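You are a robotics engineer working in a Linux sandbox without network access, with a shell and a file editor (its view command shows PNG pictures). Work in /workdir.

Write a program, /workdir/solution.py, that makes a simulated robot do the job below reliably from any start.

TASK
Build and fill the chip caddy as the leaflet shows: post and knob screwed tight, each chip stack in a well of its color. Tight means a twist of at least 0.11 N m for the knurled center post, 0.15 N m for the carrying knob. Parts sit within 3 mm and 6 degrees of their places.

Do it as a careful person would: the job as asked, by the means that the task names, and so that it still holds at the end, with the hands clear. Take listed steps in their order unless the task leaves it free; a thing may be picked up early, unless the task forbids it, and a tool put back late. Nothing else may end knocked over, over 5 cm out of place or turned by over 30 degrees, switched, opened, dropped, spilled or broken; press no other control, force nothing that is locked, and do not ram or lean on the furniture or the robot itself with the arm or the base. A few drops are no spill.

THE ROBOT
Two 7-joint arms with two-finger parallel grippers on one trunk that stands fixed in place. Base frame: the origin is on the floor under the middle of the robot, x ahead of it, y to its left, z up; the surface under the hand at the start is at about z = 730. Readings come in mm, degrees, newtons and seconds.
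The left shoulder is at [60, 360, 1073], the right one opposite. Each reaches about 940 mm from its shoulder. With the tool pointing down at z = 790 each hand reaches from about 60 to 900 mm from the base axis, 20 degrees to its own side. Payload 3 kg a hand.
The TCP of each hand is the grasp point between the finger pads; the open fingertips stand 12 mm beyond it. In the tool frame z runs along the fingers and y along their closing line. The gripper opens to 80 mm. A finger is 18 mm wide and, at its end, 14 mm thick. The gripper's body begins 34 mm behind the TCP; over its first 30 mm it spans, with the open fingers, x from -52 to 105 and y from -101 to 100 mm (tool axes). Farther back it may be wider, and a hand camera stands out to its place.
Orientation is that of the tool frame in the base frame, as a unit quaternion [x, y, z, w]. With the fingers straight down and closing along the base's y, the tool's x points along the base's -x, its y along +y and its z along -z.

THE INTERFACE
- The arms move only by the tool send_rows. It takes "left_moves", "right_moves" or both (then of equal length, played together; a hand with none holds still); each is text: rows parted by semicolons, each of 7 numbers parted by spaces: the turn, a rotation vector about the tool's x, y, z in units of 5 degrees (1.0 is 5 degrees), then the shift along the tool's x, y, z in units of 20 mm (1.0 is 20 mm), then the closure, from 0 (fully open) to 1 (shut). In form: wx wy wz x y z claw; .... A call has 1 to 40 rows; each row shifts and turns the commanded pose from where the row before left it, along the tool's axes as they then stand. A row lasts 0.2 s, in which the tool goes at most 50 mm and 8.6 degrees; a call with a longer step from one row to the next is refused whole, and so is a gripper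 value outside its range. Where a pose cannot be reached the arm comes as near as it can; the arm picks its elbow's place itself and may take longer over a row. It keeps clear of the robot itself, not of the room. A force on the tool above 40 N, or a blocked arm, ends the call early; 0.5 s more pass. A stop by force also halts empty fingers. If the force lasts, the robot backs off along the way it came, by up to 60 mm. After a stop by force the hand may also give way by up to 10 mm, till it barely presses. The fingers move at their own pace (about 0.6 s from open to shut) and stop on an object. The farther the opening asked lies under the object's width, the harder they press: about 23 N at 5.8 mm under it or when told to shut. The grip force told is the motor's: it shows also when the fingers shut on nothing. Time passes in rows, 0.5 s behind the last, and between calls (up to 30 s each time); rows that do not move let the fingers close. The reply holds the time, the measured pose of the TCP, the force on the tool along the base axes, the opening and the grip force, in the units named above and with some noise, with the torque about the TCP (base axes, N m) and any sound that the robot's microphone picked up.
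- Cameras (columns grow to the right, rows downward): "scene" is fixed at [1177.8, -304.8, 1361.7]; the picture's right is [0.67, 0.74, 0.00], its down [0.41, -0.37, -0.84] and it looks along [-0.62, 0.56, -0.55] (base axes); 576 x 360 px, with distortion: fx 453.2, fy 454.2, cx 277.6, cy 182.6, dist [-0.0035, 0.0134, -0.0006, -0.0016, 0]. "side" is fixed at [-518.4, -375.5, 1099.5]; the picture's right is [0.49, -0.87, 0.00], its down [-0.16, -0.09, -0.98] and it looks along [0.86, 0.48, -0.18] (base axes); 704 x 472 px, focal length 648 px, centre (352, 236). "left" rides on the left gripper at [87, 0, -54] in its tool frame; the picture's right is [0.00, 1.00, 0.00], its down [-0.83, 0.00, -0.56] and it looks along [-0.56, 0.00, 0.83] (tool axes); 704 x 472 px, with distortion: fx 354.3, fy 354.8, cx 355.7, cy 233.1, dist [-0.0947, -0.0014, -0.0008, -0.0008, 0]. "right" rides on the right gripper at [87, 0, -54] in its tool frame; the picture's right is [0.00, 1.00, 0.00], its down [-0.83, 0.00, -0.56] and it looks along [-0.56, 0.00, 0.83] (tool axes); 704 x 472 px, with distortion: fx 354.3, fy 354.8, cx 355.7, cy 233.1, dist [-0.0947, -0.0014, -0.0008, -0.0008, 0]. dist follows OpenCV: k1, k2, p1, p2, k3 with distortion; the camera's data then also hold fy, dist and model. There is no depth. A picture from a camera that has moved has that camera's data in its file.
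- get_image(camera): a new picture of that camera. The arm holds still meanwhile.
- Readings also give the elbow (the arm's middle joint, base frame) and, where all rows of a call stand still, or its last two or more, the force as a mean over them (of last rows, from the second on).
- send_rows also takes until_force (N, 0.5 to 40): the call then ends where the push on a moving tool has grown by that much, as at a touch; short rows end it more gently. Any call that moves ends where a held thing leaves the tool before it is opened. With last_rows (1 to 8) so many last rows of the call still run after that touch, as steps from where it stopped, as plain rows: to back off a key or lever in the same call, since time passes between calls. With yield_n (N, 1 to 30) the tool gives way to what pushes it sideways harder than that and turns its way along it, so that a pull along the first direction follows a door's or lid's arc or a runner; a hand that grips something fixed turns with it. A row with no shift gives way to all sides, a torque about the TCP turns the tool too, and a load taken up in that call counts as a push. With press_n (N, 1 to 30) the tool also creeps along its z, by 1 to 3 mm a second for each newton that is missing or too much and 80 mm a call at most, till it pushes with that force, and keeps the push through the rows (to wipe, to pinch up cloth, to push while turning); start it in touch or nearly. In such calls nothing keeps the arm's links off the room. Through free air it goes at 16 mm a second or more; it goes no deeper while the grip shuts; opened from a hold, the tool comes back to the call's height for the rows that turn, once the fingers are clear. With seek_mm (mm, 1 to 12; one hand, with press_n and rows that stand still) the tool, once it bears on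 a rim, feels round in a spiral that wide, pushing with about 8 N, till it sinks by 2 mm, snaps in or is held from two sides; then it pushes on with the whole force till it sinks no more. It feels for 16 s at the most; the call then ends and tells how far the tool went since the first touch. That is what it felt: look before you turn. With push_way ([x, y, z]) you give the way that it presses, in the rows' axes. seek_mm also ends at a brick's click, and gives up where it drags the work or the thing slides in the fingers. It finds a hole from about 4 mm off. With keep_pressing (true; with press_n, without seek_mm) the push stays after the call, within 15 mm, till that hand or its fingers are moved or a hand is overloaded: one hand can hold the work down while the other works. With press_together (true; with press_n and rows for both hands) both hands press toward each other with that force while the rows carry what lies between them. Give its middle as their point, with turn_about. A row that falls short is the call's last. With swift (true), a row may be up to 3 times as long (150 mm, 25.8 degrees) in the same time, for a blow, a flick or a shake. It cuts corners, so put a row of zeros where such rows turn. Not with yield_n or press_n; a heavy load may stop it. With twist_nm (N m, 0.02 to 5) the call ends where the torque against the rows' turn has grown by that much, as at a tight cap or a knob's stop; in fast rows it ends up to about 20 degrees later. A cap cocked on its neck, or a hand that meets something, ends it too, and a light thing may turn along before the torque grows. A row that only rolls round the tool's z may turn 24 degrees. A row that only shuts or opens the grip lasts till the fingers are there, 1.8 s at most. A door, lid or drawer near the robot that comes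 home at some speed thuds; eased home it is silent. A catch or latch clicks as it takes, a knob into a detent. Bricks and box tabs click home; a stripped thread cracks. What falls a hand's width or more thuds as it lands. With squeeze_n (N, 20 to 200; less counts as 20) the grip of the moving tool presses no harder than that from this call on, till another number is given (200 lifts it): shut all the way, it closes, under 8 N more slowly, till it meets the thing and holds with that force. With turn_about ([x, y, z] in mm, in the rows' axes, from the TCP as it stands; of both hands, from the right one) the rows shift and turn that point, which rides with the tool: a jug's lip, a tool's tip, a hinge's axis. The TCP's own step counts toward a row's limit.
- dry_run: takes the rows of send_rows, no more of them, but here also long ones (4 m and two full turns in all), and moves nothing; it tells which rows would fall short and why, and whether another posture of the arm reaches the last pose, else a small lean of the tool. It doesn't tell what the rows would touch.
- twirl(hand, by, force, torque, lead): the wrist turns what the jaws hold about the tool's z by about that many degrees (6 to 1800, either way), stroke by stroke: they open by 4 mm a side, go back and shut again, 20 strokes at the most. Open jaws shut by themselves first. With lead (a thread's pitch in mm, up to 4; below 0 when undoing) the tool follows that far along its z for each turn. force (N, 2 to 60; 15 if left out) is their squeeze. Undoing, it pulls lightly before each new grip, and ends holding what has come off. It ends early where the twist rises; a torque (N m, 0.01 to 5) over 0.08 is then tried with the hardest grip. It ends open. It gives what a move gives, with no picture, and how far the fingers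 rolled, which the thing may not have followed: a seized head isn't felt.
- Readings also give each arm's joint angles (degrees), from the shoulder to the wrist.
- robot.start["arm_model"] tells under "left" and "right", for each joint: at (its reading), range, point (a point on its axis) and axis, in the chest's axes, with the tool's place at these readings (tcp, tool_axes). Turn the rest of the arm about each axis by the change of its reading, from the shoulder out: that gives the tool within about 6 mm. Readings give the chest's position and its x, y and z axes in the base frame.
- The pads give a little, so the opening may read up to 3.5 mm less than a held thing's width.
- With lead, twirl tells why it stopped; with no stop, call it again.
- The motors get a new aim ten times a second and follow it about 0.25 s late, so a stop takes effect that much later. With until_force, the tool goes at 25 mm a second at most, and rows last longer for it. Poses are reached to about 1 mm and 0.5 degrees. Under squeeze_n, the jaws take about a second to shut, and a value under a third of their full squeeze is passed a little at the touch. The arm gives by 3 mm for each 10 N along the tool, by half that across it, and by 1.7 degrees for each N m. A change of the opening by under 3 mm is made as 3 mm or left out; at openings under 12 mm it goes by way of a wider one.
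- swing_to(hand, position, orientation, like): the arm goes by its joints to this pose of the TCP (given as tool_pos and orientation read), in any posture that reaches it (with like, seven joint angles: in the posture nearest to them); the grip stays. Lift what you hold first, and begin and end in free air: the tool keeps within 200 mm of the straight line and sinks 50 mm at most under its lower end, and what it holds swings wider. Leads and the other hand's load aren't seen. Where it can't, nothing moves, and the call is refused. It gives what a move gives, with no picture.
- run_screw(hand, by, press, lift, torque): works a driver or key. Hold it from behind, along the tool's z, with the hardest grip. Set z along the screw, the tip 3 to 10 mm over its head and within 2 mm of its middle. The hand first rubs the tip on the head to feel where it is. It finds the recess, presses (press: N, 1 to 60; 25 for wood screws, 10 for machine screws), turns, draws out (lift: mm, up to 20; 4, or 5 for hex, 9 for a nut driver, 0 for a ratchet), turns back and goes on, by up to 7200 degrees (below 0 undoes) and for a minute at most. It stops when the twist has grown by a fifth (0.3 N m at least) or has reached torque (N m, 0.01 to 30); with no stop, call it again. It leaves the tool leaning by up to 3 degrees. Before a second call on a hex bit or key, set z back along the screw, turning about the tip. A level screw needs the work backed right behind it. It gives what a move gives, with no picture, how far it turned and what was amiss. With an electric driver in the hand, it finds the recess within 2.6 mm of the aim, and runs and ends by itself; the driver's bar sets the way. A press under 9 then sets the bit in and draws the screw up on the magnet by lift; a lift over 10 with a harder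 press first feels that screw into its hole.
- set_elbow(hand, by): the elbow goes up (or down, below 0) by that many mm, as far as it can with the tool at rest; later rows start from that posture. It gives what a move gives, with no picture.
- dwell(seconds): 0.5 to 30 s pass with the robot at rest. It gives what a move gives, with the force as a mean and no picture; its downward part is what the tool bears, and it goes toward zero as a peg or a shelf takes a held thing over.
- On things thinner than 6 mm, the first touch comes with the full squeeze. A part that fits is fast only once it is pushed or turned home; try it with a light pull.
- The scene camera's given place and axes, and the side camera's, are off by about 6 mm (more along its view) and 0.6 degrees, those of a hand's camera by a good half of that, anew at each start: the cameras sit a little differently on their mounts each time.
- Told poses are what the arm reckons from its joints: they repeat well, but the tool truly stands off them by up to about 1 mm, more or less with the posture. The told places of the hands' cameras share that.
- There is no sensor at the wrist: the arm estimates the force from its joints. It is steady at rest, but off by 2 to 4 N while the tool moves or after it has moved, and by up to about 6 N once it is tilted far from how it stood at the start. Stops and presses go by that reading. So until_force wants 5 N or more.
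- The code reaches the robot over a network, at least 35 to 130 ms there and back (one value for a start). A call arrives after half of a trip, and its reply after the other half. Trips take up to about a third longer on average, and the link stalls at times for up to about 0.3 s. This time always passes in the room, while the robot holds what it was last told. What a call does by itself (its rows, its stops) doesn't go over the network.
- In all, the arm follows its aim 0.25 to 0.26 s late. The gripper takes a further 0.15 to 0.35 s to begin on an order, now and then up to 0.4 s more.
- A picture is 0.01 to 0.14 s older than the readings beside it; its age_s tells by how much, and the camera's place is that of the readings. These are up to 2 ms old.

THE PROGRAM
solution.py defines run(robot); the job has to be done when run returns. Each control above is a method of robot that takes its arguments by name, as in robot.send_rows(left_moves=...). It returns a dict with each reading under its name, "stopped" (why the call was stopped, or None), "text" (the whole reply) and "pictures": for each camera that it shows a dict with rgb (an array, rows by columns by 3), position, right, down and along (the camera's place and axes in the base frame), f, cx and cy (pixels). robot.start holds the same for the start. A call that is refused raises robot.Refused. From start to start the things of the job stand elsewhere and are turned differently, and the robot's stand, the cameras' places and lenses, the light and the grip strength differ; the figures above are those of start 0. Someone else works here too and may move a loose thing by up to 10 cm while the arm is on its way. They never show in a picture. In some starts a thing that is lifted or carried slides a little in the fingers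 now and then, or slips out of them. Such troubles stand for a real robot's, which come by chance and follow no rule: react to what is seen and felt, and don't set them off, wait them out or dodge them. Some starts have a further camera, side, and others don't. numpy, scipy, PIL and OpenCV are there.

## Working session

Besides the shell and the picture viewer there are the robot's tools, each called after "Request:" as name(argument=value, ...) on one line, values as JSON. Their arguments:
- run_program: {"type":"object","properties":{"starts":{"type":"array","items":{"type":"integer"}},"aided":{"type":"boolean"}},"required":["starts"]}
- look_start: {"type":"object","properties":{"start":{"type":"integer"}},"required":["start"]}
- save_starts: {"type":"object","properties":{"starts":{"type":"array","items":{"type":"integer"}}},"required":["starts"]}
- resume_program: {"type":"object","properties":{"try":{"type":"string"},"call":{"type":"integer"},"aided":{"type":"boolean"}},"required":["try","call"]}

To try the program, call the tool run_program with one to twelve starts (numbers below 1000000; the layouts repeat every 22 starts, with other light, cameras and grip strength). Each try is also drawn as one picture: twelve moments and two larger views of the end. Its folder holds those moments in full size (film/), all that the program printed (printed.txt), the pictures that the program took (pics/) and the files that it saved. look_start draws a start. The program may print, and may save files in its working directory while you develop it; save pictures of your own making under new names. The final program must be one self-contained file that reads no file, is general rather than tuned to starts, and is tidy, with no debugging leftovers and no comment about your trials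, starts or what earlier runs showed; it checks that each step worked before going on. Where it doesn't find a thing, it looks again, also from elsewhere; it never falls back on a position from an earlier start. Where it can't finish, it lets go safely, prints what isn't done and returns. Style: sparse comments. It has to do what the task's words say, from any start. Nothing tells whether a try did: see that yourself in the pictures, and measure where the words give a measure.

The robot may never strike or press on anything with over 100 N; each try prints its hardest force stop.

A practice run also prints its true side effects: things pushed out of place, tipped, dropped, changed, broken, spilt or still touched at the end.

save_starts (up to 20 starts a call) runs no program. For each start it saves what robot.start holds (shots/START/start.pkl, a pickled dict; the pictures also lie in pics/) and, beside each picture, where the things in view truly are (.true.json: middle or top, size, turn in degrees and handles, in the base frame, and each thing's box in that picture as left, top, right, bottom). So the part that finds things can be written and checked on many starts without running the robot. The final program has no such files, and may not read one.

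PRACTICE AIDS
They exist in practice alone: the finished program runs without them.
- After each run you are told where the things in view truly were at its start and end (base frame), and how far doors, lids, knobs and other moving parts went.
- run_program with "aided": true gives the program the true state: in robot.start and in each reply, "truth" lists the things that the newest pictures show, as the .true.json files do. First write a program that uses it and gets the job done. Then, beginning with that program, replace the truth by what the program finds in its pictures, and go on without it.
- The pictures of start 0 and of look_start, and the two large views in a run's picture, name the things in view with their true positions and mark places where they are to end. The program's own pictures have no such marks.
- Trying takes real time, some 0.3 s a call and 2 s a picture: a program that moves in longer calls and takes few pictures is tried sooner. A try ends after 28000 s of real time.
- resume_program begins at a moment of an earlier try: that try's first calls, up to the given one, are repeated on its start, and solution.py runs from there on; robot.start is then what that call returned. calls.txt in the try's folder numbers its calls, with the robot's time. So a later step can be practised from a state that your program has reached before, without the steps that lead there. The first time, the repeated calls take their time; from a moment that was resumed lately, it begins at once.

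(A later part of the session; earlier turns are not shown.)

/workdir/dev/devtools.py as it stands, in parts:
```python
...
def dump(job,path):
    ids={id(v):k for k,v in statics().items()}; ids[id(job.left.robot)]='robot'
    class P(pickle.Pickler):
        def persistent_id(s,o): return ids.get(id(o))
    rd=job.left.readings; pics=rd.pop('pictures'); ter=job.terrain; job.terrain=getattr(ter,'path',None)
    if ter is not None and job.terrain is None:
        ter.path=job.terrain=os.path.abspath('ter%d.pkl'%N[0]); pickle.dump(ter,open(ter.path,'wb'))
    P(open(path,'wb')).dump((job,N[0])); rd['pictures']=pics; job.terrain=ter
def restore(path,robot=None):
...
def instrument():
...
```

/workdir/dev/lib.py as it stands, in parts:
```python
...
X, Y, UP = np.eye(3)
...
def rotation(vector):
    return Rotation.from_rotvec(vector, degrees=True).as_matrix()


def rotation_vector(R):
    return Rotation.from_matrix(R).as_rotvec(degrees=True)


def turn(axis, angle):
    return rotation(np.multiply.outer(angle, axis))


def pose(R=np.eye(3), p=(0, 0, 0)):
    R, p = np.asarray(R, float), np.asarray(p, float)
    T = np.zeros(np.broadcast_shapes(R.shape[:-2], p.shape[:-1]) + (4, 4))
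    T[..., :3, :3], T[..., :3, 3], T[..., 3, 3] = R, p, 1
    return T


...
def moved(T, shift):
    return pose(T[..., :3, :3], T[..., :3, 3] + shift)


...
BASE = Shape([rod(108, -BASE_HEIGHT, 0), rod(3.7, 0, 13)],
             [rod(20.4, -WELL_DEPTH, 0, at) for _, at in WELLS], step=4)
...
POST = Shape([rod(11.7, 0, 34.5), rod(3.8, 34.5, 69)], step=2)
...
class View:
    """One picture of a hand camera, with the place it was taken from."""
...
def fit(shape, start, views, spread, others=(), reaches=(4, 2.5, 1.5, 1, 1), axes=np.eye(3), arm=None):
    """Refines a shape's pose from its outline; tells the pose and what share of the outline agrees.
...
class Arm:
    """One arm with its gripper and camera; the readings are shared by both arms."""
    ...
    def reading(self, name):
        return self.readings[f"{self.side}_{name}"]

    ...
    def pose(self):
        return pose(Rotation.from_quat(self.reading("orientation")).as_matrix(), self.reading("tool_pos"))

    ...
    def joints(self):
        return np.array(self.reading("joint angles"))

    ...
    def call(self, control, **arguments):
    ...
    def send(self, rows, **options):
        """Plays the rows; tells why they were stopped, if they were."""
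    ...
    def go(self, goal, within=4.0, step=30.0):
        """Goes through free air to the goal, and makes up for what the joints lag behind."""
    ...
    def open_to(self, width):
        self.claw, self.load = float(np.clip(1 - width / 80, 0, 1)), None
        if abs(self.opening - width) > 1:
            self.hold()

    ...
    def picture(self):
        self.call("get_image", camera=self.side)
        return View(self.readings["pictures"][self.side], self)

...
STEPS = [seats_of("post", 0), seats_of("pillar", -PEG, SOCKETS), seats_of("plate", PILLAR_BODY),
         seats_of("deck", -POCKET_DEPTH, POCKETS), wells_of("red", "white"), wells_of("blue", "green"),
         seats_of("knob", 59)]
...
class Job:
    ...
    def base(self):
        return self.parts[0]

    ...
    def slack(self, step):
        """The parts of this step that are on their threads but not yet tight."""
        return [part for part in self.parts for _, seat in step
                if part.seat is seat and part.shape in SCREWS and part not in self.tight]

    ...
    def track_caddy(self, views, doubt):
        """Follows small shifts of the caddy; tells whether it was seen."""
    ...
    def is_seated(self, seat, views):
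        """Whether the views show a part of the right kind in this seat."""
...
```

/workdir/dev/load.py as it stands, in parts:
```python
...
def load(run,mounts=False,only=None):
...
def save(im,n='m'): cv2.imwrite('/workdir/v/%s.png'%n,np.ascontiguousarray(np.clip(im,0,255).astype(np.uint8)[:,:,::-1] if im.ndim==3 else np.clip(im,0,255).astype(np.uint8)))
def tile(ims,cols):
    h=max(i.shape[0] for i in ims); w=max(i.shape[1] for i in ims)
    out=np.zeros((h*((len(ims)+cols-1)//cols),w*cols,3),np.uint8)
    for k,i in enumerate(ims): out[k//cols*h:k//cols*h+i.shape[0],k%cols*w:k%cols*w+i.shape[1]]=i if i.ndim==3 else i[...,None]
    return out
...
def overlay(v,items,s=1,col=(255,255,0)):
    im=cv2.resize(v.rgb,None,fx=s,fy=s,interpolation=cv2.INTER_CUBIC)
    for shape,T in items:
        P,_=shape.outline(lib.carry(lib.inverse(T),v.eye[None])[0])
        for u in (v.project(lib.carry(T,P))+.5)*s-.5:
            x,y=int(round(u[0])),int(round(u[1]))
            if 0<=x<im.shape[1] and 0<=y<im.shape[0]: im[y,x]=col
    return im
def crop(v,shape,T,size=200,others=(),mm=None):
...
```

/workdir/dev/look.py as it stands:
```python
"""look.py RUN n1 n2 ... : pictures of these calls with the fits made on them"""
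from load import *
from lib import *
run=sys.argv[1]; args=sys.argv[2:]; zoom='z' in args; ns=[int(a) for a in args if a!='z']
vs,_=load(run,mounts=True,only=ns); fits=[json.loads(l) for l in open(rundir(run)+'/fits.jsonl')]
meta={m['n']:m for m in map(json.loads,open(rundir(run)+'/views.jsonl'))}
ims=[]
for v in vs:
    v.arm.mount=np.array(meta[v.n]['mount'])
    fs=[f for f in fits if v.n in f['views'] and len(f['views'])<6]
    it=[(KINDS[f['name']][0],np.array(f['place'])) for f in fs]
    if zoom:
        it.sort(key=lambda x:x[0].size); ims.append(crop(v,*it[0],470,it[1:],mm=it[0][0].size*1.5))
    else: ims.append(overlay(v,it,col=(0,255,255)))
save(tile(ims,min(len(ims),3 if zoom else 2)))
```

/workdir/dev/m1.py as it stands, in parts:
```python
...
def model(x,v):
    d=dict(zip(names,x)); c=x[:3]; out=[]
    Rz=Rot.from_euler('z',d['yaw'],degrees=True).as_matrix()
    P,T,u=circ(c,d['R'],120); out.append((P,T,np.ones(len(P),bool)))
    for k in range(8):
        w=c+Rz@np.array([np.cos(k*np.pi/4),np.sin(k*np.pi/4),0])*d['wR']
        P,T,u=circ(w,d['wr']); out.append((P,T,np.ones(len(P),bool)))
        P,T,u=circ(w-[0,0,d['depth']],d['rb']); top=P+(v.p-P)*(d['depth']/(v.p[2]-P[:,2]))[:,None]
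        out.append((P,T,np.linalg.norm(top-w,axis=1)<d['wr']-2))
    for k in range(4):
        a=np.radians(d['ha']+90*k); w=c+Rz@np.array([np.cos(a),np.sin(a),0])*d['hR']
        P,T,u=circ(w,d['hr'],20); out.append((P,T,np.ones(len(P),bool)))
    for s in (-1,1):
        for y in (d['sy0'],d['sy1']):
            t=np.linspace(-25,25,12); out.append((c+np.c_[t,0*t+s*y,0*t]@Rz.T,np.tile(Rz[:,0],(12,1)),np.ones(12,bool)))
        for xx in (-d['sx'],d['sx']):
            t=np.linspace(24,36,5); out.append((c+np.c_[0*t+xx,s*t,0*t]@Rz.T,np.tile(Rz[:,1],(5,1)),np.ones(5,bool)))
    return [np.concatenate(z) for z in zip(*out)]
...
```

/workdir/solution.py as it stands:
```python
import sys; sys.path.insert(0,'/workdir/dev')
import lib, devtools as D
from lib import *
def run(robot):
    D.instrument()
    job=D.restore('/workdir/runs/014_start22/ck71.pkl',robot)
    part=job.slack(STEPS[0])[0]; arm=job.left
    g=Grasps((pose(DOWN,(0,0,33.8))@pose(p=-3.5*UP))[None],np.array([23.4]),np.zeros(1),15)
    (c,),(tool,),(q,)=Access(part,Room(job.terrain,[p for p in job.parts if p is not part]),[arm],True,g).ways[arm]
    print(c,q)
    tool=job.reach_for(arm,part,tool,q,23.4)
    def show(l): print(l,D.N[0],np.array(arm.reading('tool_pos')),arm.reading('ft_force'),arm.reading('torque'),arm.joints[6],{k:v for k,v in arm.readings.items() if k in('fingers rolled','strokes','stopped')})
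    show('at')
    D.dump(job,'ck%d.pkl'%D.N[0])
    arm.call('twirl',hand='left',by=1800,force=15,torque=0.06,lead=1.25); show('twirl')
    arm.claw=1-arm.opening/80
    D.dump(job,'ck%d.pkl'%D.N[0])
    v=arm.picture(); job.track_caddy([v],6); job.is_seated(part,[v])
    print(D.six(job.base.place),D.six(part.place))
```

```bash
cd /workdir; cut -c1-420 runs/008_start0/printed.txt | tail -40; tail -22 runs/008_start0/calls.txt; grep -n -B8 -A12 twirl runs/008_start0/solution.py | cut -c1-200; python3 -c "
import pickle;s=pickle.load(open('shots/0/start.pkl','rb'));print(s['arm_model']['left']['range'])"
```

```text
go l err [ 0.35  0.16 -0.6 ] [ 0.   0.1 -0.2] t 40.1 [515.  103.7 776.4] F [-1.3, -0.7, -1.5] T [-0.02, -0.07, 0.05] w 36.0 0.0 None [] 1.4s
still t 41.3 [515.  103.8 776.3] F [-2.3, -0.4, -1.9] T [0.03, -0.18, 0.09] w 23.2 23.0 None [] 2.7s
go l err [-0.2  0.1  0.1] [ 0.   0.  -0.2] t 45.0 [587.7 253.9 814.3] F [-1.4, 0.6, -1.1] T [-0.02, -0.1, -0.02] w 23.2 23.3 None [] 1.3s
go l err [0.1 0.6 5.1] [ 0.   0.1 -0.1] t 47.2 [588.  254.4 802.3] F [-0.8, -0.2, -2.1] T [0.16, -0.11, -0.04] w 23.2 22.8 stopped in row 8 (left hand): the force on the tool changed by as much as was asked; the commanded pose now lies on the row's line, as far along as the tool got ["stopped in row 8 (left hand): the force on the tool changed by as much as was asked; the commanded pose now lies on the row's line, as
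still t 53.5 [585.9 255.3 801.1] F [0.2, -1.6, -2.6] T [-0.05, -0.19, 0.04] w 22.8 22.9 stopped in row 2 (left hand): it sank and bears again, or is held from two sides; the commanded pose is now the measured one ['the left tool went since the first touch: [-1.9, 1.0, -1.0]', 'stopped in row 2 (left hand): it sank and bears again, or is held from two sides; the commanded pose is now the measured one'] 15.4s
twirl t 122.9 [580.6 261.2 798.6] F [-0.9, 1.3, -3.0] T [-0.12, -0.23, -0.03] w 36.0 0.0 the twist at the wrist rose to the torque asked for ['fingers rolled: 1066.0', 'strokes: 8', 'stopped: the twist at the wrist rose to the torque asked for'] 111.2s
{'stopped': 'the twist at the wrist rose to the torque asked for', 'time': 122.9, 'fingers rolled': 1066.0, 'strokes': 8, 'pictures': {}}
twirl t 134.7 [580.5 261.4 798.3] F [-1.5, 1.6, 0.3] T [-0.17, -0.07, -0.02] w 36.0 0.1 the twist at the wrist rose to the torque asked for ['fingers rolled: 2.0', 'strokes: 2', 'stopped: the twist at the wrist rose to the torque asked for'] 16.8s
go l err [-0.4 -0.2 -0.1] [0.1 0.  0.2] t 138.7 [587.5 253.6 877.1] F [-1.8, -0.3, -1.5] T [-0.07, -0.14, -0.01] w 40.0 0.0 None [] 3.0s
22 31.7 s send_rows
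23 31.8 s get_image
24 34.8 s send_rows
25 34.8 s get_image
26 37.8 s send_rows
27 38.8 s send_rows
28 40.1 s send_rows
29 41.3 s send_rows
30 42.5 s send_rows
31 44.1 s send_rows
32 45.0 s send_rows
33 45.1 s get_image
34 47.2 s send_rows
35 47.3 s get_image
36 53.5 s send_rows
37 53.6 s get_image
38 122.9 s twirl
39 122.9 s get_image
40 134.7 s twirl
41 134.8 s get_image
42 138.7 s send_rows
43 138.8 s get_image
5-    Bc=np.array([587.9,253.8,759.2])
6-    def pick(p,R,claw,up=90):
7-        a.go(h,p+Z*up,R,claw=claw,quiet=True); a.go(h,p+Z*15,R,quiet=True); a.go(h,p,R,step=5,until_force=8); a.still(h,1,claw=1); a.go(h,p+Z*up,R,quiet=True)
8-    pick(np.array([514.65,103.54,739+38]),DOWN,0.55)
9-    t=Bc+Z*38
10-    a.go(h,t+Z*60,DOWN,quiet=True); a.go(h,t+Z*17,DOWN); a.settle(h,t+Z*17,DOWN); a.pic(h)
11-    a.go(h,t,DOWN,step=2,until_force=6); a.pic(h)
12-    a.still(h,2,press_n=8,seek_mm=3); a.pic(h)
13:    o=a.call('twirl',hand=h,by=1800,force=15,torque=0.2,lead=1.25); a.show(h,'twirl'); print({k:v for k,v in o.items() if not k.startswith(('left','right','chest','text'))}); a.pic(h)
14:    o=a.call('twirl',hand=h,by=1800,force=15,torque=0.2,lead=1.25); a.show(h,'twirl'); a.pic(h)
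15-    a.sync(h); a.go(h,t+Z*80,DOWN,claw=0.5); a.pic(h)
[[-164.0, 164.0], [-99.0, 99.0], [-164.0, 164.0], [6.0, 174.0], [-164.0, 164.0], [-33.0, 179.0], [-209.0, 119.0]]
```

```bash
cd /workdir; cat > solution.py <<'E'
import sys; sys.path.insert(0,'/workdir/dev')
import lib, devtools as D
from lib import *
def run(robot):
    D.instrument()
    job=D.restore('/workdir/runs/016_start22/ck77.pkl',robot)
    part=job.slack(STEPS[0])[0]; arm=job.left
    def show(l): D.log('  >>',l,'T',arm.reading('torque'),'q7',arm.joints[6],'z',arm.reading('tool_pos')[2])
    def mean(n=8):
        t=[]
        for _ in range(n):
            arm.call('dwell',seconds=0.5); t.append(arm.reading('torque')[2])
        D.log('  >> MEAN %.3f sd %.3f q7 %.1f'%(np.mean(t),np.std(t),arm.joints[6])); 
    def roll(deg,step,**o):
        n=int(np.ceil(abs(deg)/step)); return arm.send(np.tile([0,0,deg/n/5,0,0,0],(n,1)),**o)
    tool=moved(arm.pose,(-1.2,-0.4,1.8)); arm.go(tool); mean()
    roll(-190-arm.joints[6],24); show('back')
    for k in range(7):
        arm.open_to(0); show('shut')
        st=roll(290,15,twist_nm=0.15,press_n=8); show('rolled %s'%st)
        if st: break
        arm.open_to(33); roll(-190-arm.joints[6],24); show('back')
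    D.dump(job,'ck%d.pkl'%D.N[0])
    mean()
    for k in range(4):
        roll(4,2,press_n=8); show('more'); mean(5)
    arm.open_to(33); mean(5)
    arm.go(moved(arm.pose,70*UP)); arm.open_to(80)
    v=arm.picture(); job.track_caddy([v],6); job.is_seated(part,[v])
    print(D.six(job.base.place),D.six(part.place))
E
```

```text
(no output)
```

Request:
resume_program(try="016_start22", call=77)

```text
start 22: the program crashed; ended at 218 s after 77 calls; force stops 0; side effects: none; picture: runs/017_start22/film.png
truly, at the start (base frame, mm): caddy base middle [588.0, 255.0, 755.0], turned 0.0 degrees; brass pillar middle [779.0, 6.0, 755.0], turned 14.0 degrees; brass pillar middle [650.0, 22.0, 764.0], turned 4.0 degrees; brass pillar middle [740.0, 20.0, 764.0], turned -178.0 degrees; brass pillar middle [743.0, 82.0, 764.0], turned 49.0 degrees; guide plate middle [370.0, 127.0, 751.0], turned 0.0 degrees; white chip stack middle [852.0, 267.0, 780.0], turned -54.0 degrees; red chip stack middle [751.0, 343.0, 780.0], turned 47.0 degrees; green chip stack middle [855.0, 96.0, 780.0], turned 84.0 degrees; blue chip stack middle [751.0, 199.0, 780.0], turned 141.0 degrees; white chip stack middle [751.0, 127.0, 780.0], turned -172.0 degrees; red chip stack middle [824.0, 199.0, 780.0], turned -125.0 degrees; green chip stack middle [751.0, 271.0, 780.0], turned -78.0 degrees; blue chip stack middle [857.0, 367.0, 780.0], turned -3.0 degrees; purple card deck middle [295.0, 358.0, 783.0], turned 157.0 degrees; purple card deck middle [411.0, 320.0, 783.0], turned 0.0 degrees
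truly, at the end (base frame, mm): caddy base middle [586.0, 254.0, 755.0], turned 0.0 degrees; brass pillar middle [779.0, 6.0, 755.0], turned 14.0 degrees; brass pillar middle [650.0, 22.0, 764.0], turned 4.0 degrees; brass pillar middle [740.0, 20.0, 764.0], turned -178.0 degrees; brass pillar middle [743.0, 82.0, 764.0], turned 50.0 degrees; guide plate middle [370.0, 127.0, 751.0], turned 0.0 degrees; white chip stack middle [852.0, 267.0, 780.0], turned -54.0 degrees; red chip stack middle [751.0, 343.0, 780.0], turned 47.0 degrees; green chip stack middle [855.0, 96.0, 780.0], turned 84.0 degrees; blue chip stack middle [751.0, 199.0, 780.0], turned 141.0 degrees; white chip stack middle [751.0, 127.0, 780.0], turned -172.0 degrees; red chip stack middle [824.0, 199.0, 780.0], turned -125.0 degrees; green chip stack middle [751.0, 271.0, 780.0], turned -78.0 degrees; blue chip stack middle [857.0, 367.0, 780.0], turned -3.0 degrees; purple card deck middle [295.0, 358.0, 783.0], turned 157.0 degrees; purple card deck middle [411.0, 320.0, 783.0], turned 0.0 degrees
Traceback (most recent call last):
  File "solution.py", line 28, in run
    arm.go(moved(arm.pose,70*UP)); arm.open_to(80)
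    ~~~~~~^^^^^^^^^^^^^^^^^^^^^^^
  File "/workdir/dev/lib.py", line 645, in go
    raise Trouble(f"the {self.side} hand did not get where it was sent")
lib.Trouble: the left hand did not get where it was sent
```

```bash
cd /workdir; grep -v dwell runs/017_start22/log.txt | cut -c1-260
```

```text
 78 l send_ n1  t136 p=[586.1 254.  803.2] F=[0.8, 0.3, 0.4] w=33.5/0.1   (1s)
  >> MEAN 0.021 sd 0.003 q7 -106.6
 87 l send_ n4  t146 p=[585.7 254.4 803.1] F=[0.9, 0.0, 1.7] w=33.5/0.1   (2s)
  >> back T [0.03, 0.08, 0.03] q7 -34.0 z 803.1
 88 l send_ n1  t147 p=[586.3 254.1 802.8] F=[1.7, 2.0, -0.6] w=23.2/20.8   (3s)
  >> shut T [-0.12, 0.08, 0.08] q7 -33.8 z 802.8
 89 l send_ n20 {'twist_nm': 0.15, 'press_n': 8} t151 p=[586.  252.3 800.9] F=[-2.6, -2.3, 2.6] w=23.0/21.0  ['left hand out of reach, approached as far as the arm can: row 15 (row 15: joint 7 at its end (1 is at the shoulder); short by 0.0 mm and 3.0 degrees)
  >> rolled None T [-0.06, -0.05, -0.02] q7 -210.0 z 800.9
 90 l send_ n1  t153 p=[586.8 239.9 800.5] F=[2.2, 1.8, 0.4] w=32.9/0.0 stopped in row 1 (left hand): the arm was blocked (hand on something outsid ['the left forearm leant on something, up to 58 N', 'hardest press of base, trunk or arm so far: 56 N', 'stops s
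 91 l send_ n1  t154 p=[585.5 225.  807.5] F=[-0.8, 1.0, 1.2] w=32.9/0.0 stopped in row 1 (left hand): the arm was blocked (forearm on something out ['left hand out of reach, approached as far as the arm can: row 1 (row 1: joint 7 at its end (1 is at the shoul
  >> back T [-0.13, 0.0, -0.02] q7 -207.6 z 807.5
 92 l send_ n1  t155 p=[585.4 224.9 807.5] F=[0.2, 1.0, 0.2] w=0.0/16.6  ['hardest press of base, trunk or arm so far: 56 N', 'stops so far: 2'] (2s)
  >> shut T [-0.1, 0.05, -0.06] q7 -207.6 z 807.5
 93 l send_ n20 {'twist_nm': 0.15, 'press_n': 8} t156 p=[585.4 224.9 807.5] F=[1.2, -0.5, 1.4] w=0.0/16.4  ['left hand out of reach, approached as far as the arm can: row 1 (row 1: joint 7 at its end (1 is at the shoulder); short by 0.0 mm and 13.0 degrees)', 
  >> rolled None T [0.06, 0.12, -0.07] q7 -209.1 z 807.5
 94 l send_ n1  t157 p=[585.9 224.  808.2] F=[0.9, 1.4, -0.3] w=32.9/0.1 stopped in row 1 (left hand): the arm was blocked (forearm on something out ['the left forearm leant on something, up to 20 N', 'hardest press of base, trunk or arm so far: 56 N', 'stops 
 95 l send_ n1  t158 p=[586.7 223.6 808.7] F=[0.5, 1.6, -1.0] w=32.9/0.3 stopped in row 1 (left hand): the arm was blocked; the commanded pose is no ['left hand out of reach, approached as far as the arm can: row 1 (row 1: joint 7 at its end (1 is at the shoul
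  >> back T [-0.15, 0.07, -0.04] q7 -208.9 z 808.7
 96 l send_ n1  t159 p=[585.9 223.1 809.1] F=[1.4, 1.8, -1.9] w=0.0/16.3  ['the left forearm leant on something, up to 22 N', 'hardest press of base, trunk or arm so far: 56 N', 'stops so far: 4'] (1s)
  >> shut T [-0.13, 0.17, -0.06] q7 -208.9 z 809.1
 97 l send_ n20 {'twist_nm': 0.15, 'press_n': 8} t160 p=[585.9 223.1 809.1] F=[1.5, 1.8, -1.9] w=0.0/16.3  ['left hand out of reach, approached as far as the arm can: row 1 (row 1: joint 7 at its end (1 is at the shoulder); short by 0.0 mm and 15.0 degrees)', 
  >> rolled None T [-0.13, 0.18, -0.06] q7 -208.9 z 809.1
 98 l send_ n1  t161 p=[585.6 222.9 809. ] F=[-0.1, -0.2, -0.5] w=32.9/0.0  ['the left forearm leant on something, up to 18 N', 'hardest press of base, trunk or arm so far: 56 N', 'stops so far: 4'] (1s)
 99 l send_ n1  t162 p=[584.4 211.6 813. ] F=[-1.4, 0.0, 1.8] w=32.9/0.1 stopped in row 1 (left hand): the arm was blocked (forearm on something out ['left hand out of reach, approached as far as the arm can: row 1 (row 1: joint 7 at its end (1 is at the shoul
  >> back T [-0.04, -0.08, -0.07] q7 -207.9 z 813.0
 100 l send_ n1  t164 p=[584.4 211.7 813. ] F=[-0.9, -0.2, 1.6] w=0.0/17.2  ['hardest press of base, trunk or arm so far: 56 N', 'stops so far: 5'] (1s)
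  >> shut T [-0.02, -0.04, -0.07] q7 -207.9 z 813.0
 101 l send_ n20 {'twist_nm': 0.15, 'press_n': 8} t164 p=[584.4 211.7 813. ] F=[-0.6, 0.5, 0.9] w=0.0/16.3  ['left hand out of reach, approached as far as the arm can: row 1 (row 1: joint 7 at its end (1 is at the shoulder); short by 0.0 mm and 14.0 degrees)',
  >> rolled None T [-0.07, 0.0, -0.09] q7 -208.8 z 813.0
 102 l send_ n1  t165 p=[584.4 211.7 813. ] F=[-0.6, 0.5, 1.0] w=32.9/0.0  ['hardest press of base, trunk or arm so far: 56 N', 'stops so far: 5'] (1s)
 103 l send_ n1  t167 p=[582.2 194.7 813. ] F=[0.3, -0.7, 1.5] w=32.9/0.1 stopped in row 1 (left hand): the arm was blocked; the commanded pose is no ['left hand out of reach, approached as far as the arm can: row 1 (row 1: joint 7 at its end (1 is at the shou
  >> back T [0.11, 0.14, -0.15] q7 -207.8 z 813.0
 104 l send_ n1  t168 p=[582.2 194.7 813. ] F=[0.3, -0.9, 1.5] w=0.0/16.3  ['hardest press of base, trunk or arm so far: 56 N', 'stops so far: 6'] (1s)
  >> shut T [0.13, 0.13, -0.14] q7 -207.8 z 813.0
 105 l send_ n20 {'twist_nm': 0.15, 'press_n': 8} t169 p=[582.2 194.7 813. ] F=[0.7, 0.7, 0.9] w=0.0/16.4  ['left hand out of reach, approached as far as the arm can: row 1 (row 1: joint 7 at its end (1 is at the shoulder); short by 0.0 mm and 14.0 degrees)', 
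  >> rolled None T [-0.02, 0.17, -0.13] q7 -208.3 z 813.0
 106 l send_ n1  t170 p=[582.2 194.7 813. ] F=[0.7, 0.7, 0.9] w=32.9/0.1  ['hardest press of base, trunk or arm so far: 56 N', 'stops so far: 6'] (1s)
 107 l send_ n1  t171 p=[580.5 193.6 812.3] F=[-0.9, 1.0, 1.2] w=32.9/0.0 stopped in row 1 (left hand): the arm was blocked; the commanded pose is no ['left hand out of reach, approached as far as the arm can: row 1 (row 1: joint 7 at its end (1 is at the shou
  >> back T [-0.13, -0.16, -0.1] q7 -208.4 z 812.3
 108 l send_ n1  t172 p=[580.5 193.6 812.4] F=[-0.9, 1.0, 1.2] w=0.0/16.8  ['hardest press of base, trunk or arm so far: 56 N', 'stops so far: 7'] (2s)
  >> shut T [-0.13, -0.17, -0.1] q7 -208.4 z 812.4
 109 l send_ n20 {'twist_nm': 0.15, 'press_n': 8} t173 p=[580.4 193.6 812.4] F=[-1.0, 0.9, 1.2] w=0.0/16.8  ['left hand out of reach, approached as far as the arm can: row 1 (row 1: joint 7 at its end (1 is at the shoulder); short by 0.0 mm and 15.0 degrees)',
  >> rolled None T [-0.12, -0.17, -0.1] q7 -208.4 z 812.4
 110 l send_ n1  t174 p=[580.5 193.6 812.4] F=[-1.0, 1.0, 1.2] w=32.9/0.2  ['hardest press of base, trunk or arm so far: 56 N', 'stops so far: 7'] (1s)
 111 l send_ n1  t175 p=[580.5 193.6 812.4] F=[-0.9, 1.0, 1.2] w=32.9/0.1  ['left hand out of reach, approached as far as the arm can: row 1 (row 1: joint 7 at its end (1 is at the shoulder); short by 0.0 mm and 18.0 degrees)', 'hardest press of base, trunk or
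  >> back T [-0.13, -0.17, -0.1] q7 -208.4 z 812.4
 112 l send_ n1  t176 p=[580.5 193.6 812.4] F=[-0.9, 0.9, 1.2] w=0.0/16.7  ['hardest press of base, trunk or arm so far: 56 N', 'stops so far: 7'] (2s)
  >> shut T [-0.13, -0.16, -0.1] q7 -208.4 z 812.4
 113 l send_ n20 {'twist_nm': 0.15, 'press_n': 8} t177 p=[580.5 193.6 812.4] F=[-1.0, 1.0, 1.2] w=0.0/16.1  ['left hand out of reach, approached as far as the arm can: row 1 (row 1: joint 7 at its end (1 is at the shoulder); short by 0.0 mm and 15.0 degrees)',
  >> rolled None T [-0.14, -0.17, -0.1] q7 -208.4 z 812.4
 114 l send_ n1  t178 p=[580.5 193.6 812.4] F=[-0.9, 1.0, 1.2] w=32.9/0.0  ['hardest press of base, trunk or arm so far: 56 N', 'stops so far: 7'] (1s)
 115 l send_ n1  t179 p=[580.5 193.6 812.4] F=[-0.9, 1.0, 1.1] w=32.9/0.0  ['left hand out of reach, approached as far as the arm can: row 1 (row 1: joint 7 at its end (1 is at the shoulder); short by 0.0 mm and 18.0 degrees)', 'hardest press of base, trunk or
  >> back T [-0.13, -0.16, -0.09] q7 -208.4 z 812.4
  >> MEAN -0.101 sd 0.006 q7 -208.4
 124 l send_ n2 {'press_n': 8} t188 p=[580.5 193.6 812.4] F=[-1.0, 0.9, 1.1] w=32.9/0.1  ['left hand out of reach, approached as far as the arm can: row 1 (row 1: joint 7 at its end (1 is at the shoulder); short by 0.0 mm and 2.0 degrees)', 'hardest press of b
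  >> more T [-0.14, -0.16, -0.11] q7 -208.4 z 812.4
  >> MEAN -0.088 sd 0.004 q7 -208.5
 130 l send_ n2 {'press_n': 8} t194 p=[580.1 193.1 810.8] F=[-0.3, 0.3, 0.1] w=32.9/0.0  ['left hand out of reach, approached as far as the arm can: row 1 (row 1: joint 7 at its end (1 is at the shoulder); short by 0.0 mm and 2.0 degrees)', 'hardest press of b
  >> more T [-0.05, 0.04, -0.04] q7 -209.0 z 810.8
  >> MEAN -0.042 sd 0.004 q7 -208.9
 136 l send_ n2 {'press_n': 8} t200 p=[580.2 193.1 810.9] F=[-0.3, 0.3, 0.1] w=32.9/0.0  ['left hand out of reach, approached as far as the arm can: row 1 (row 1: joint 7 at its end (1 is at the shoulder); short by 0.0 mm and 2.0 degrees)', 'hardest press of b
  >> more T [-0.05, 0.03, -0.04] q7 -208.9 z 810.9
  >> MEAN -0.038 sd 0.004 q7 -208.9
 142 l send_ n2 {'press_n': 8} t206 p=[580.2 193.1 810.8] F=[-0.3, 0.3, 0.1] w=32.9/0.0  ['left hand out of reach, approached as far as the arm can: row 1 (row 1: joint 7 at its end (1 is at the shoulder); short by 0.0 mm and 2.0 degrees)', 'hardest press of b
  >> more T [-0.05, 0.03, -0.04] q7 -208.9 z 810.8
  >> MEAN -0.038 sd 0.004 q7 -208.9
  >> MEAN -0.038 sd 0.004 q7 -208.9
 153 l send_ n3  t217 p=[580.2 193.1 810.9] F=[-0.3, 0.4, 0.2] w=32.9/0.0  ['left hand out of reach, approached as far as the arm can: row 1 (row 1: joint 7 at its end (1 is at the shoulder); short by 24.0 mm and 0.0 degrees)', 'hardest press of base, trunk or
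 154 l send_ n3  t218 p=[580.2 193.1 810.9] F=[-0.3, 0.3, 0.2] w=32.9/0.0  ['left hand out of reach, approached as far as the arm can: row 1 (row 1: joint 7 at its end (1 is at the shoulder); short by 23.0 mm and 0.0 degrees)', 'hardest press of base, trunk or
```

```bash
cd /workdir; python3 - <<'E'
s=open('solution.py').read()
s=s.replace("roll(-190-arm.joints[6],24)","roll(arm.joints[6]-80,24)").replace("roll(290,15","roll(240,15").replace("; mean()\n    roll","; mean(1)\n    roll").replace("mean(5)","mean(1)").replace("    mean()\n","    mean(1)\n")
s=s.replace("'q7',arm.joints[6]","'q',arm.joints")
s=s.replace("if st: break","if st or arm.joints[6]<-200: break").replace("range(7)","range(8)")
open('solution.py','w').write(s)
E
```

```text
(no output)
```

Request:
resume_program(try="016_start22", call=77)

```text
start 22: the program ran to its end; ended at 230 s after 48 calls; force stops 0; side effects: none; picture: runs/018_start22/film.png
truly, at the start (base frame, mm): caddy base middle [588.0, 255.0, 755.0], turned 0.0 degrees; brass pillar middle [779.0, 6.0, 755.0], turned 14.0 degrees; brass pillar middle [650.0, 22.0, 764.0], turned 4.0 degrees; brass pillar middle [740.0, 20.0, 764.0], turned -178.0 degrees; brass pillar middle [743.0, 82.0, 764.0], turned 49.0 degrees; guide plate middle [370.0, 127.0, 751.0], turned 0.0 degrees; white chip stack middle [852.0, 267.0, 780.0], turned -54.0 degrees; red chip stack middle [751.0, 343.0, 780.0], turned 47.0 degrees; green chip stack middle [855.0, 96.0, 780.0], turned 84.0 degrees; blue chip stack middle [751.0, 199.0, 780.0], turned 141.0 degrees; white chip stack middle [751.0, 127.0, 780.0], turned -172.0 degrees; red chip stack middle [824.0, 199.0, 780.0], turned -125.0 degrees; green chip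 stack middle [751.0, 271.0, 780.0], turned -78.0 degrees; blue chip stack middle [857.0, 367.0, 780.0], turned -3.0 degrees; purple card deck middle [295.0, 358.0, 783.0], turned 157.0 degrees; purple card deck middle [411.0, 320.0, 783.0], turned 0.0 degrees
truly, at the end (base frame, mm): caddy base middle [587.0, 255.0, 755.0], turned 0.0 degrees; brass pillar middle [779.0, 6.0, 755.0], turned 14.0 degrees; brass pillar middle [650.0, 22.0, 764.0], turned 3.0 degrees; brass pillar middle [740.0, 20.0, 764.0], turned -178.0 degrees; brass pillar middle [743.0, 82.0, 764.0], turned 49.0 degrees; guide plate middle [370.0, 127.0, 751.0], turned 0.0 degrees; white chip stack middle [852.0, 267.0, 780.0], turned -54.0 degrees; red chip stack middle [751.0, 343.0, 780.0], turned 47.0 degrees; green chip stack middle [855.0, 96.0, 780.0], turned 84.0 degrees; blue chip stack middle [751.0, 199.0, 780.0], turned 141.0 degrees; white chip stack middle [751.0, 127.0, 780.0], turned -172.0 degrees; red chip stack middle [824.0, 199.0, 780.0], turned -125.0 degrees; green chip stack middle [751.0, 271.0, 780.0], turned -78.0 degrees; blue chip stack middle [857.0, 367.0, 780.0], turned -3.0 degrees; purple card deck middle [295.0, 358.0, 783.0], turned 157.0 degrees; purple card deck middle [411.0, 320.0, 783.0], turned 0.0 degrees
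[586.7 254.2 759.5  -0.   -0.    0. ] [586.6 254.4 763.7   0.1   0.6   0. ]
```

```bash
cd /workdir; grep -v dwell runs/018_start22/log.txt | cut -c1-200
```

```text
 78 l send_ n1  t136 p=[586.1 254.  803.2] F=[0.8, 0.3, 0.4] w=33.5/0.1   (1s)
  >> MEAN 0.020 sd 0.000 q7 -106.6
 80 l send_ n8  t140 p=[586.2 253.9 803.1] F=[0.3, 1.1, 0.0] w=33.5/0.1   (3s)
  >> back T [-0.07, 0.12, -0.02] q [ 23.8  26.2 -11.3 128.9  11.6  25.9  55.2] z 803.1
 81 l send_ n1  t141 p=[586.7 254.1 803.1] F=[1.0, -1.1, 1.0] w=23.2/21.2   (2s)
  >> shut T [0.12, 0.11, -0.01] q [ 23.7  26.2 -11.2 128.9  11.5  25.9  55. ] z 803.1
 82 l send_ n16 {'twist_nm': 0.15, 'press_n': 8} t145 p=[586.8 254.1 802. ] F=[-3.3, 0.0, 7.1] w=23.2/21.6   (14s)
  >> rolled None T [-0.03, 0.07, -0.01] q [ -26.    32.    34.5  127.   -36.2   30.9 -152.2] z 802.0
 83 l send_ n1  t147 p=[586.7 254.1 802. ] F=[-0.4, -0.9, -1.1] w=33.2/0.2   (3s)
 84 l send_ n10  t150 p=[586.9 253.6 800.3] F=[3.1, -1.2, 4.8] w=33.2/0.1   (6s)
  >> back T [0.09, 0.28, -0.05] q [ 21.1  26.4  -8.8 128.9   9.1  25.2  49.1] z 800.3
 85 l send_ n1  t151 p=[586.8 253.8 800.3] F=[2.6, -2.2, 4.4] w=23.5/21.3   (3s)
  >> shut T [0.19, 0.25, -0.05] q [ 21.2  26.4  -8.9 129.    8.9  25.2  49.2] z 800.3
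 86 l send_ n16 {'twist_nm': 0.15, 'press_n': 8} t156 p=[586.8 253.8 799.8] F=[-1.2, 0.1, 8.8] w=23.5/21.5   (18s)
  >> rolled None T [-0.02, 0.19, 0.01] q [ -28.2   33.3   36.5  126.7  -38.8   31.4 -158. ] z 799.8
 87 l send_ n1  t157 p=[586.7 253.8 799.8] F=[0.7, -0.7, -0.6] w=33.5/0.1   (4s)
 88 l send_ n10  t160 p=[587.1 254.  800.3] F=[-0.9, 1.6, 6.9] w=33.5/0.0   (7s)
  >> back T [-0.04, 0.01, -0.03] q [ 20.   26.3  -7.8 129.    7.6  24.9  47.8] z 800.3
 89 l send_ n1  t161 p=[586.9 254.1 800.3] F=[0.2, 0.1, 6.6] w=23.0/20.2   (4s)
  >> shut T [0.14, 0.08, -0.03] q [ 20.   26.3  -7.8 129.1   7.6  24.8  47.8] z 800.3
 90 l send_ n16 {'twist_nm': 0.15, 'press_n': 8} t166 p=[586.4 254.1 799.5] F=[-3.3, 1.2, 7.3] w=23.0/21.1   (22s)
  >> rolled None T [0.01, 0.09, 0.01] q [ -29.4   33.8   37.7  126.6  -40.    32.  -159.6] z 799.5
 91 l send_ n1  t168 p=[586.4 254.1 799.5] F=[-0.2, -0.3, -0.4] w=32.9/0.1   (5s)
 92 l send_ n10  t171 p=[586.9 253.8 800.1] F=[-1.8, 0.5, 7.8] w=32.9/0.1   (7s)
  >> back T [-0.09, -0.1, -0.09] q [ 19.   26.3  -6.9 128.9   7.2  25.1  47.8] z 800.1
 93 l send_ n1  t172 p=[586.8 254.1 800.1] F=[1.2, 1.9, 8.1] w=23.2/20.7   (3s)
  >> shut T [-0.1, 0.13, -0.05] q [ 19.2  26.3  -7.1 129.    6.8  24.9  47.8] z 800.1
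 94 l send_ n16 {'twist_nm': 0.15, 'press_n': 8} t176 p=[586.3 253.9 799.7] F=[-4.0, 0.6, 7.5] w=23.2/21.2   (18s)
  >> rolled None T [0.05, -0.05, 0.02] q [ -29.9   34.1   38.2  126.6  -40.6   32.1 -159.6] z 799.7
 95 l send_ n1  t178 p=[586.3 253.9 799.7] F=[-1.5, 0.1, -0.7] w=33.2/0.1   (5s)
 96 l send_ n10  t181 p=[586.8 253.9 800.3] F=[0.2, 1.2, 5.8] w=33.2/0.0   (7s)
  >> back T [-0.07, -0.06, 0.03] q [ 18.6  26.2  -6.5 129.    6.6  25.1  47.8] z 800.3
 97 l send_ n1  t182 p=[586.9 253.9 800.3] F=[0.2, 2.2, 6.2] w=23.5/20.6   (3s)
  >> shut T [-0.05, 0.11, 0.04] q [ 18.5  26.2  -6.4 129.    6.5  24.9  47.5] z 800.3
 98 l send_ n16 {'twist_nm': 0.15, 'press_n': 8} t185 p=[586.5 253.9 799.1] F=[-1.8, 0.9, 7.9] w=23.5/20.8   (14s)
  >> rolled None T [-0.09, 0.34, 0.0] q [ -30.2   34.2   38.5  126.5  -41.    32.2 -159.8] z 799.1
 99 l send_ n1  t187 p=[586.5 253.9 799.2] F=[1.0, 0.6, -0.3] w=33.5/0.0   (4s)
 100 l send_ n10  t190 p=[587.  254.1 800. ] F=[0.0, 1.6, 7.7] w=33.5/0.1   (8s)
  >> back T [0.03, 0.01, 0.04] q [ 18.1  26.2  -6.1 129.    6.5  24.9  47.5] z 800.0
 101 l send_ n1  t191 p=[586.9 254.2 800. ] F=[0.5, 0.8, 7.9] w=23.0/20.7   (3s)
  >> shut T [0.04, 0.01, 0.08] q [ 18.1  26.2  -6.1 129.    6.4  24.9  47.5] z 800.0
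 102 l send_ n16 {'twist_nm': 0.15, 'press_n': 8} t194 p=[586.3 254.  799.3] F=[-2.2, -1.1, 8.3] w=23.0/20.8   (16s)
  >> rolled None T [0.12, 0.06, -0.09] q [ -30.4   34.3   38.6  126.6  -41.4   32.2 -159.5] z 799.3
 103 l send_ n1  t196 p=[586.3 254.  799.3] F=[-0.8, -1.1, -0.1] w=32.9/0.1   (4s)
 104 l send_ n10  t198 p=[587.1 254.  799.9] F=[0.3, 0.1, 7.3] w=32.9/0.0   (8s)
  >> back T [-0.09, 0.06, -0.02] q [ 17.8  26.2  -5.8 129.1   6.   24.7  47.6] z 799.9
 105 l send_ n1  t200 p=[586.9 254.1 799.9] F=[0.6, 1.4, 7.6] w=23.2/20.5   (4s)
  >> shut T [-0.07, 0.09, -0.02] q [ 17.9  26.2  -5.9 129.    5.6  25.   47.4] z 799.9
 106 l send_ n16 {'twist_nm': 0.15, 'press_n': 8} t204 p=[586.4 254.1 799.4] F=[-1.9, 1.0, 6.7] w=23.2/20.8   (16s)
  >> rolled None T [-0.09, 0.2, 0.01] q [ -30.8   34.5   39.1  126.4  -41.5   32.5 -160.4] z 799.4
 107 l send_ n1  t205 p=[586.4 254.1 799.4] F=[0.8, 0.5, -0.6] w=33.2/0.0   (4s)
 108 l send_ n11  t208 p=[587.1 253.5 800. ] F=[0.8, -0.4, 5.4] w=33.2/0.0   (8s)
  >> back T [-0.05, 0.11, 0.0] q [ 17.8  26.2  -5.8 129.1   5.8  24.8  47.9] z 800.0
 109 l send_ n1  t209 p=[586.9 253.8 800. ] F=[-1.5, -0.5, 4.7] w=23.5/21.2   (3s)
  >> shut T [-0.01, 0.0, 0.0] q [ 18.1  26.3  -6.  128.9   5.5  25.2  48.3] z 800.0
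 110 l send_ n16 {'twist_nm': 0.15, 'press_n': 8} t213 p=[586.9 253.9 799.2] F=[-3.8, 2.4, 7.5] w=23.5/21.2   (16s)
  >> rolled None T [-0.12, -0.03, -0.05] q [ -30.7   34.6   39.1  126.4  -41.5   32.7 -159.8] z 799.2
 111 l send_ n1  t214 p=[586.9 253.9 799.3] F=[-1.4, 1.4, -0.5] w=33.5/0.0   (4s)
 112 l send_ n10  t217 p=[586.7 253.4 800. ] F=[-1.3, 0.4, 7.3] w=33.5/0.0   (7s)
  >> back T [-0.05, -0.01, 0.0] q [ 17.7  26.2  -5.6 128.9   5.9  25.1  47.9] z 800.0
  >> MEAN 0.010 sd 0.000 q7 47.6
 114 l send_ n2 {'press_n': 8} t219 p=[586.8 253.6 800. ] F=[-0.9, -0.1, 9.1] w=33.5/0.0   (3s)
  >> more T [0.03, -0.07, 0.01] q [ 17.1  26.2  -5.2 129.    4.6  24.8  44.4] z 800.0
  >> MEAN 0.000 sd 0.000 q7 44.4
 116 l send_ n2 {'press_n': 8} t221 p=[586.8 253.6 800. ] F=[1.2, -1.4, 5.0] w=33.5/0.1   (3s)
  >> more T [0.0, -0.01, 0.01] q [ 16.1  26.1  -4.2 129.2   4.   24.6  40.7] z 800.0
  >> MEAN 0.000 sd 0.000 q7 40.7
 118 l send_ n2 {'press_n': 8} t223 p=[586.7 253.7 800. ] F=[-2.1, 0.3, 8.5] w=33.5/0.1   (3s)
  >> more T [-0.04, -0.21, -0.01] q [ 15.4  26.1  -3.6 129.    3.1  24.9  37.7] z 800.0
  >> MEAN -0.010 sd 0.000 q7 37.6
 120 l send_ n2 {'press_n': 8} t225 p=[586.7 253.8 800. ] F=[-1.1, -1.8, 5.2] w=33.5/0.0   (3s)
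  >> more T [0.15, -0.21, 0.03] q [ 14.7  26.1  -3.  129.1   2.2  24.8  34.5] z 800.0
  >> MEAN 0.030 sd 0.000 q7 34.5
  >> MEAN 0.030 sd 0.000 q7 34.5
 123 l send_ n3  t228 p=[586.2 253.5 866.1] F=[-0.6, -0.4, 1.1] w=33.5/0.0   (2s)
 124 l send_ n1  t230 p=[586.3 253.4 866.2] F=[0.6, -0.3, 1.0] w=79.4/0.0   (1s)
 125 l pic
   caddy base True q0.78 col0.38 c=[586.7 254.2 756. ] tilt0.0 moved=[0.3 0.5 0. ] 0.0deg err=[ 0.3  0.8 -1. ]
   seated post True q0.75 col0.67 c=[587.  254.3 798.2] tilt0.6 moved=[0.2 0.1 4.3] 0.6deg err=
```

```bash
cd /workdir; ls runs/018_start22/pics runs/008_start0/pics | tail -40; cat dev/load.py | head -60; python3 dev/look.py 018_start22 125 z
```

```text
runs/008_start0/pics:
032_left.json
032_left.png
041_left.json
041_left.png
044_left.json
044_left.png
047_left.json
047_left.png
050_left.json
050_left.png
053_left.json
053_left.png
055_left.json
055_left.png

runs/018_start22/pics:
153_left.json
153_left.png
import sys,glob,json,re,os
sys.path.insert(0,'/workdir/dev')
import numpy as np, cv2, lib
np.set_printoptions(suppress=True,precision=2,linewidth=170)
class FakeArm:
    def __init__(s,side): s.side=side; s.mount=np.eye(4)
def rundir(run):
    g=glob.glob('/workdir/runs/%s'%run) or glob.glob('/workdir/runs/%s*'%run); return g[0]
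def load(run,mounts=False,only=None):
    d=rundir(run); fs=[f for f in sorted(glob.glob(d+'/pics/*.png'),key=lambda f:int(os.path.basename(f).split('_')[0])) if '/000_' not in f]
    meta=[json.loads(l) for l in open(d+'/views.jsonl')]
    fs=fs[len(fs)-len(meta):]
    arms={s:FakeArm(s) for s in('left','right')}; vs=[]
    for f,m in zip(fs,meta):
        a=arms[m['side']]; a.opening=m['opening']; a.camera=np.array(m['camera'])
        if mounts: a.mount=np.array(m['mount'])
        if only is not None and m['n'] not in only: continue
        j=json.load(open(f[:-4]+'.json')); j['rgb']=cv2.imread(f)[:,:,::-1]
        v=lib.View(j,a); v.file=f; v.n=m['n']; vs.append(v)
    return vs,arms
def save(im,n='m'): cv2.imwrite('/workdir/v/%s.png'%n,np.ascontiguousarray(np.clip(im,0,255).astype(np.uint8)[:,:,::-1] if im.ndim==3 else np.clip(im,0,255).astype(np.uint8)))
def tile(ims,cols):
    h=max(i.shape[0] for i in ims); w=max(i.shape[1] for i in ims)
    out=np.zeros((h*((len(ims)+cols-1)//cols),w*cols,3),np.uint8)
    for k,i in enumerate(ims): out[k//cols*h:k//cols*h+i.shape[0],k%cols*w:k%cols*w+i.shape[1]]=i if i.ndim==3 else i[...,None]
    return out
def truth(start):
    seen=[]
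    for f in glob.glob('/workdir/shots/%d/pics/*.true.json'%(start%22)):
        for t in json.load(open(f))['things']:
            if not any(s['name']==t['name'] and s['centre']==t['centre'] for s in seen): seen.append(t)
    return seen
def heat(h,lo,hi): return cv2.applyColorMap(np.clip((np.nan_to_num(h,nan=lo)-lo)/(hi-lo)*255,0,255).astype(np.uint8),cv2.COLORMAP_TURBO)[:,:,::-1]*np.isfinite(h)[...,None].astype(np.uint8)
def overlay(v,items,s=1,col=(255,255,0)):
    im=cv2.resize(v.rgb,None,fx=s,fy=s,interpolation=cv2.INTER_CUBIC)
    for shape,T in items:
        P,_=shape.outline(lib.carry(lib.inverse(T),v.eye[None])[0])
        for u in (v.project(lib.carry(T,P))+.5)*s-.5:
            x,y=int(round(u[0])),int(round(u[1]))
            if 0<=x<im.shape[1] and 0<=y<im.shape[0]: im[y,x]=col
    return im
def crop(v,shape,T,size=200,others=(),mm=None):
    c=lib.carry(T,shape.middle[None])[0]; u=v.project(c); r=(mm or shape.size*1.25)*v.focal[0]/np.linalg.norm(c-v.eye)*1.15; s=size/2/r
    M=np.array([[s,0,size/2-u[0]*s],[0,s,size/2-u[1]*s]]); im=cv2.warpAffine(v.rgb,M,(size,size),flags=cv2.INTER_CUBIC)
    for sh,TT,col in [(shape,T,(0,255,255))]+[(a,b,(255,0,255)) for a,b in others]:
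        P,_=sh.outline(lib.carry(lib.inverse(TT),v.eye[None])[0])
        for q in v.project(lib.carry(TT,P))*s+M[:,2]:
            x,y=int(round(q[0])),int(round(q[1]))
            if 0<=x<size and 0<=y<size: im[y,x]=col
    return im
STARTS=tuple(range(22,44))
import pickle
def survey(s):
    vs,arms=load('01[23]_start%d'%s); T,arms['left'].mount,arms['right'].mount=pickle.load(open('/workdir/dev/calib.pkl','rb'))[s]
    for v in vs: v.mask_fingers()
    for a in arms.values(): a.white=lib.white_of([v for v in vs if v.arm is a],T)
    return vs,arms,T

COL=dict(brass=(255,200,0),wood=(130,70,20),black=(90,90,90),purple=(200,0,255),red=(255,0,0),green=(0,255,0),blue=(0,80,255),white=(255,255,255),mat=(60,50,20),table=(0,50,60))
def classes(v): return np.clip(sum(m[...,None]*np.array(COL[k]) for k,m in v.materials.items()),0,255).astype(np.uint8)
```

View /workdir/v/m.png

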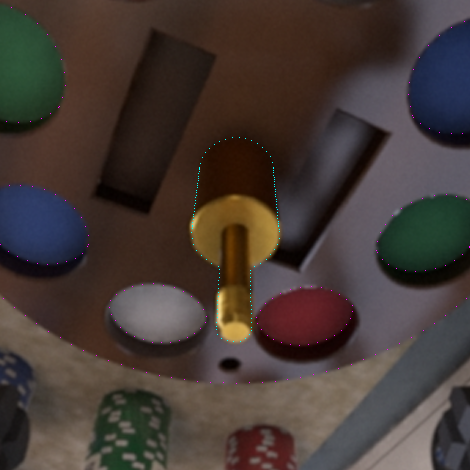

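```bash
cd /workdir; cat > dev/t_008.py <<'E'
from load import *
from lib import *
st=pickle.load(open('/workdir/shots/0/start.pkl','rb')); arm=Arm(None,'left',st)
arm.mount=pose(rotation([.11,.33,-.09]),[-0.92,-1.66,5.1])
j=json.load(open('/workdir/runs/008_start0/pics/055_left.json')); j['rgb']=cv2.imread('/workdir/runs/008_start0/pics/055_left.png')[:,:,::-1]
st['left_grip_width']=40
v=View(j,arm)
B,q=fit(BASE,pose(turn(UP,-18),(580.5,261.4,759.3)),[v],[5,5,.3,.01,.01,8],reaches=(8,6,4,2,1,1)); print(B[:3,3],rotation_vector(B[:3,:3]),q)
for z in(0,4):
    P,q=fit(POST,moved(B,z*UP),[v],[1.5,1.5,3,1.5,1.5,1.5],reaches=(4,2.5,1.5,1,1)); print(P[:3,3]-B[:3,3],q)
save(tile([overlay(v,[(BASE,B),(POST,P)]),crop(v,POST,P,470,mm=55)],2))
E
cd dev; python3 t_008.py
```

```text
[579.55 260.32 759.32] [  0.    -0.   -18.29] 0.8321890546912427
[0.19 0.22 0.86] 0.7690660668320428
[-0.3   0.13  2.34] 0.7708537452236781
```

View /workdir/v/m.png

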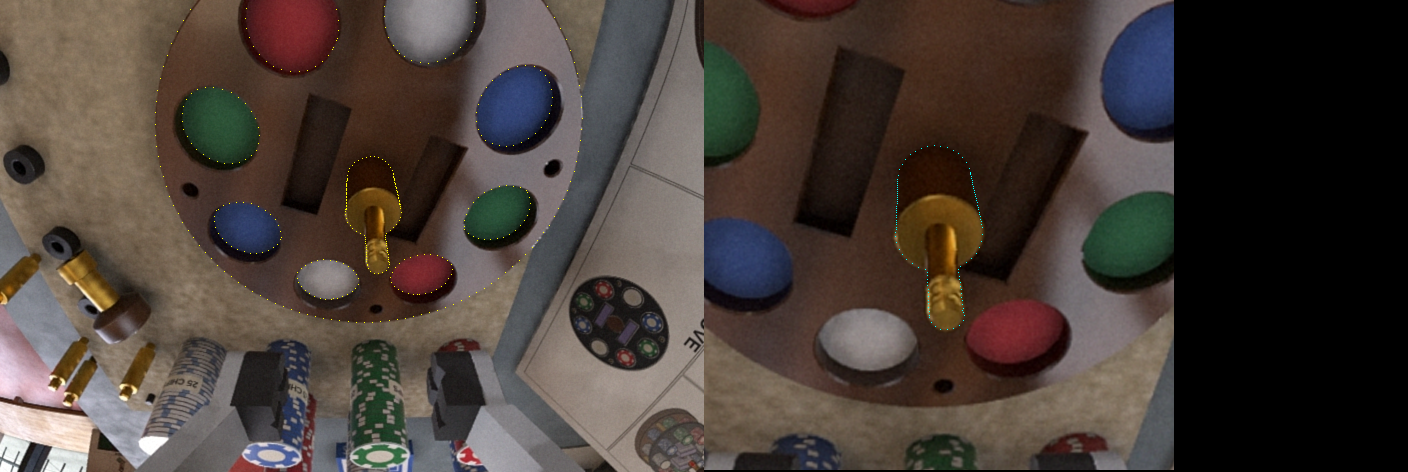

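```bash
cd /workdir; python3 - <<'E'
s=open('solution.py').read()
s=s.replace("arm.open_to(33); roll(arm.joints[6]-80,24); show('back')","at=arm.pose; arm.open_to(33); arm.send(np.array([[0,0,0,0,0,-0.2]])); arm.go(moved(at,0.6*UP),within=0.5); roll(arm.joints[6]-90,24); show('back')")
s=s.replace("(-1.2,-0.4,1.8)","(-1.2,-0.4,2.5)").replace("twist_nm=0.15,press_n=8","twist_nm=0.2,press_n=8").replace("range(4):","range(5):")
open('solution.py','w').write(s)
E
```

```text
(no output)
```

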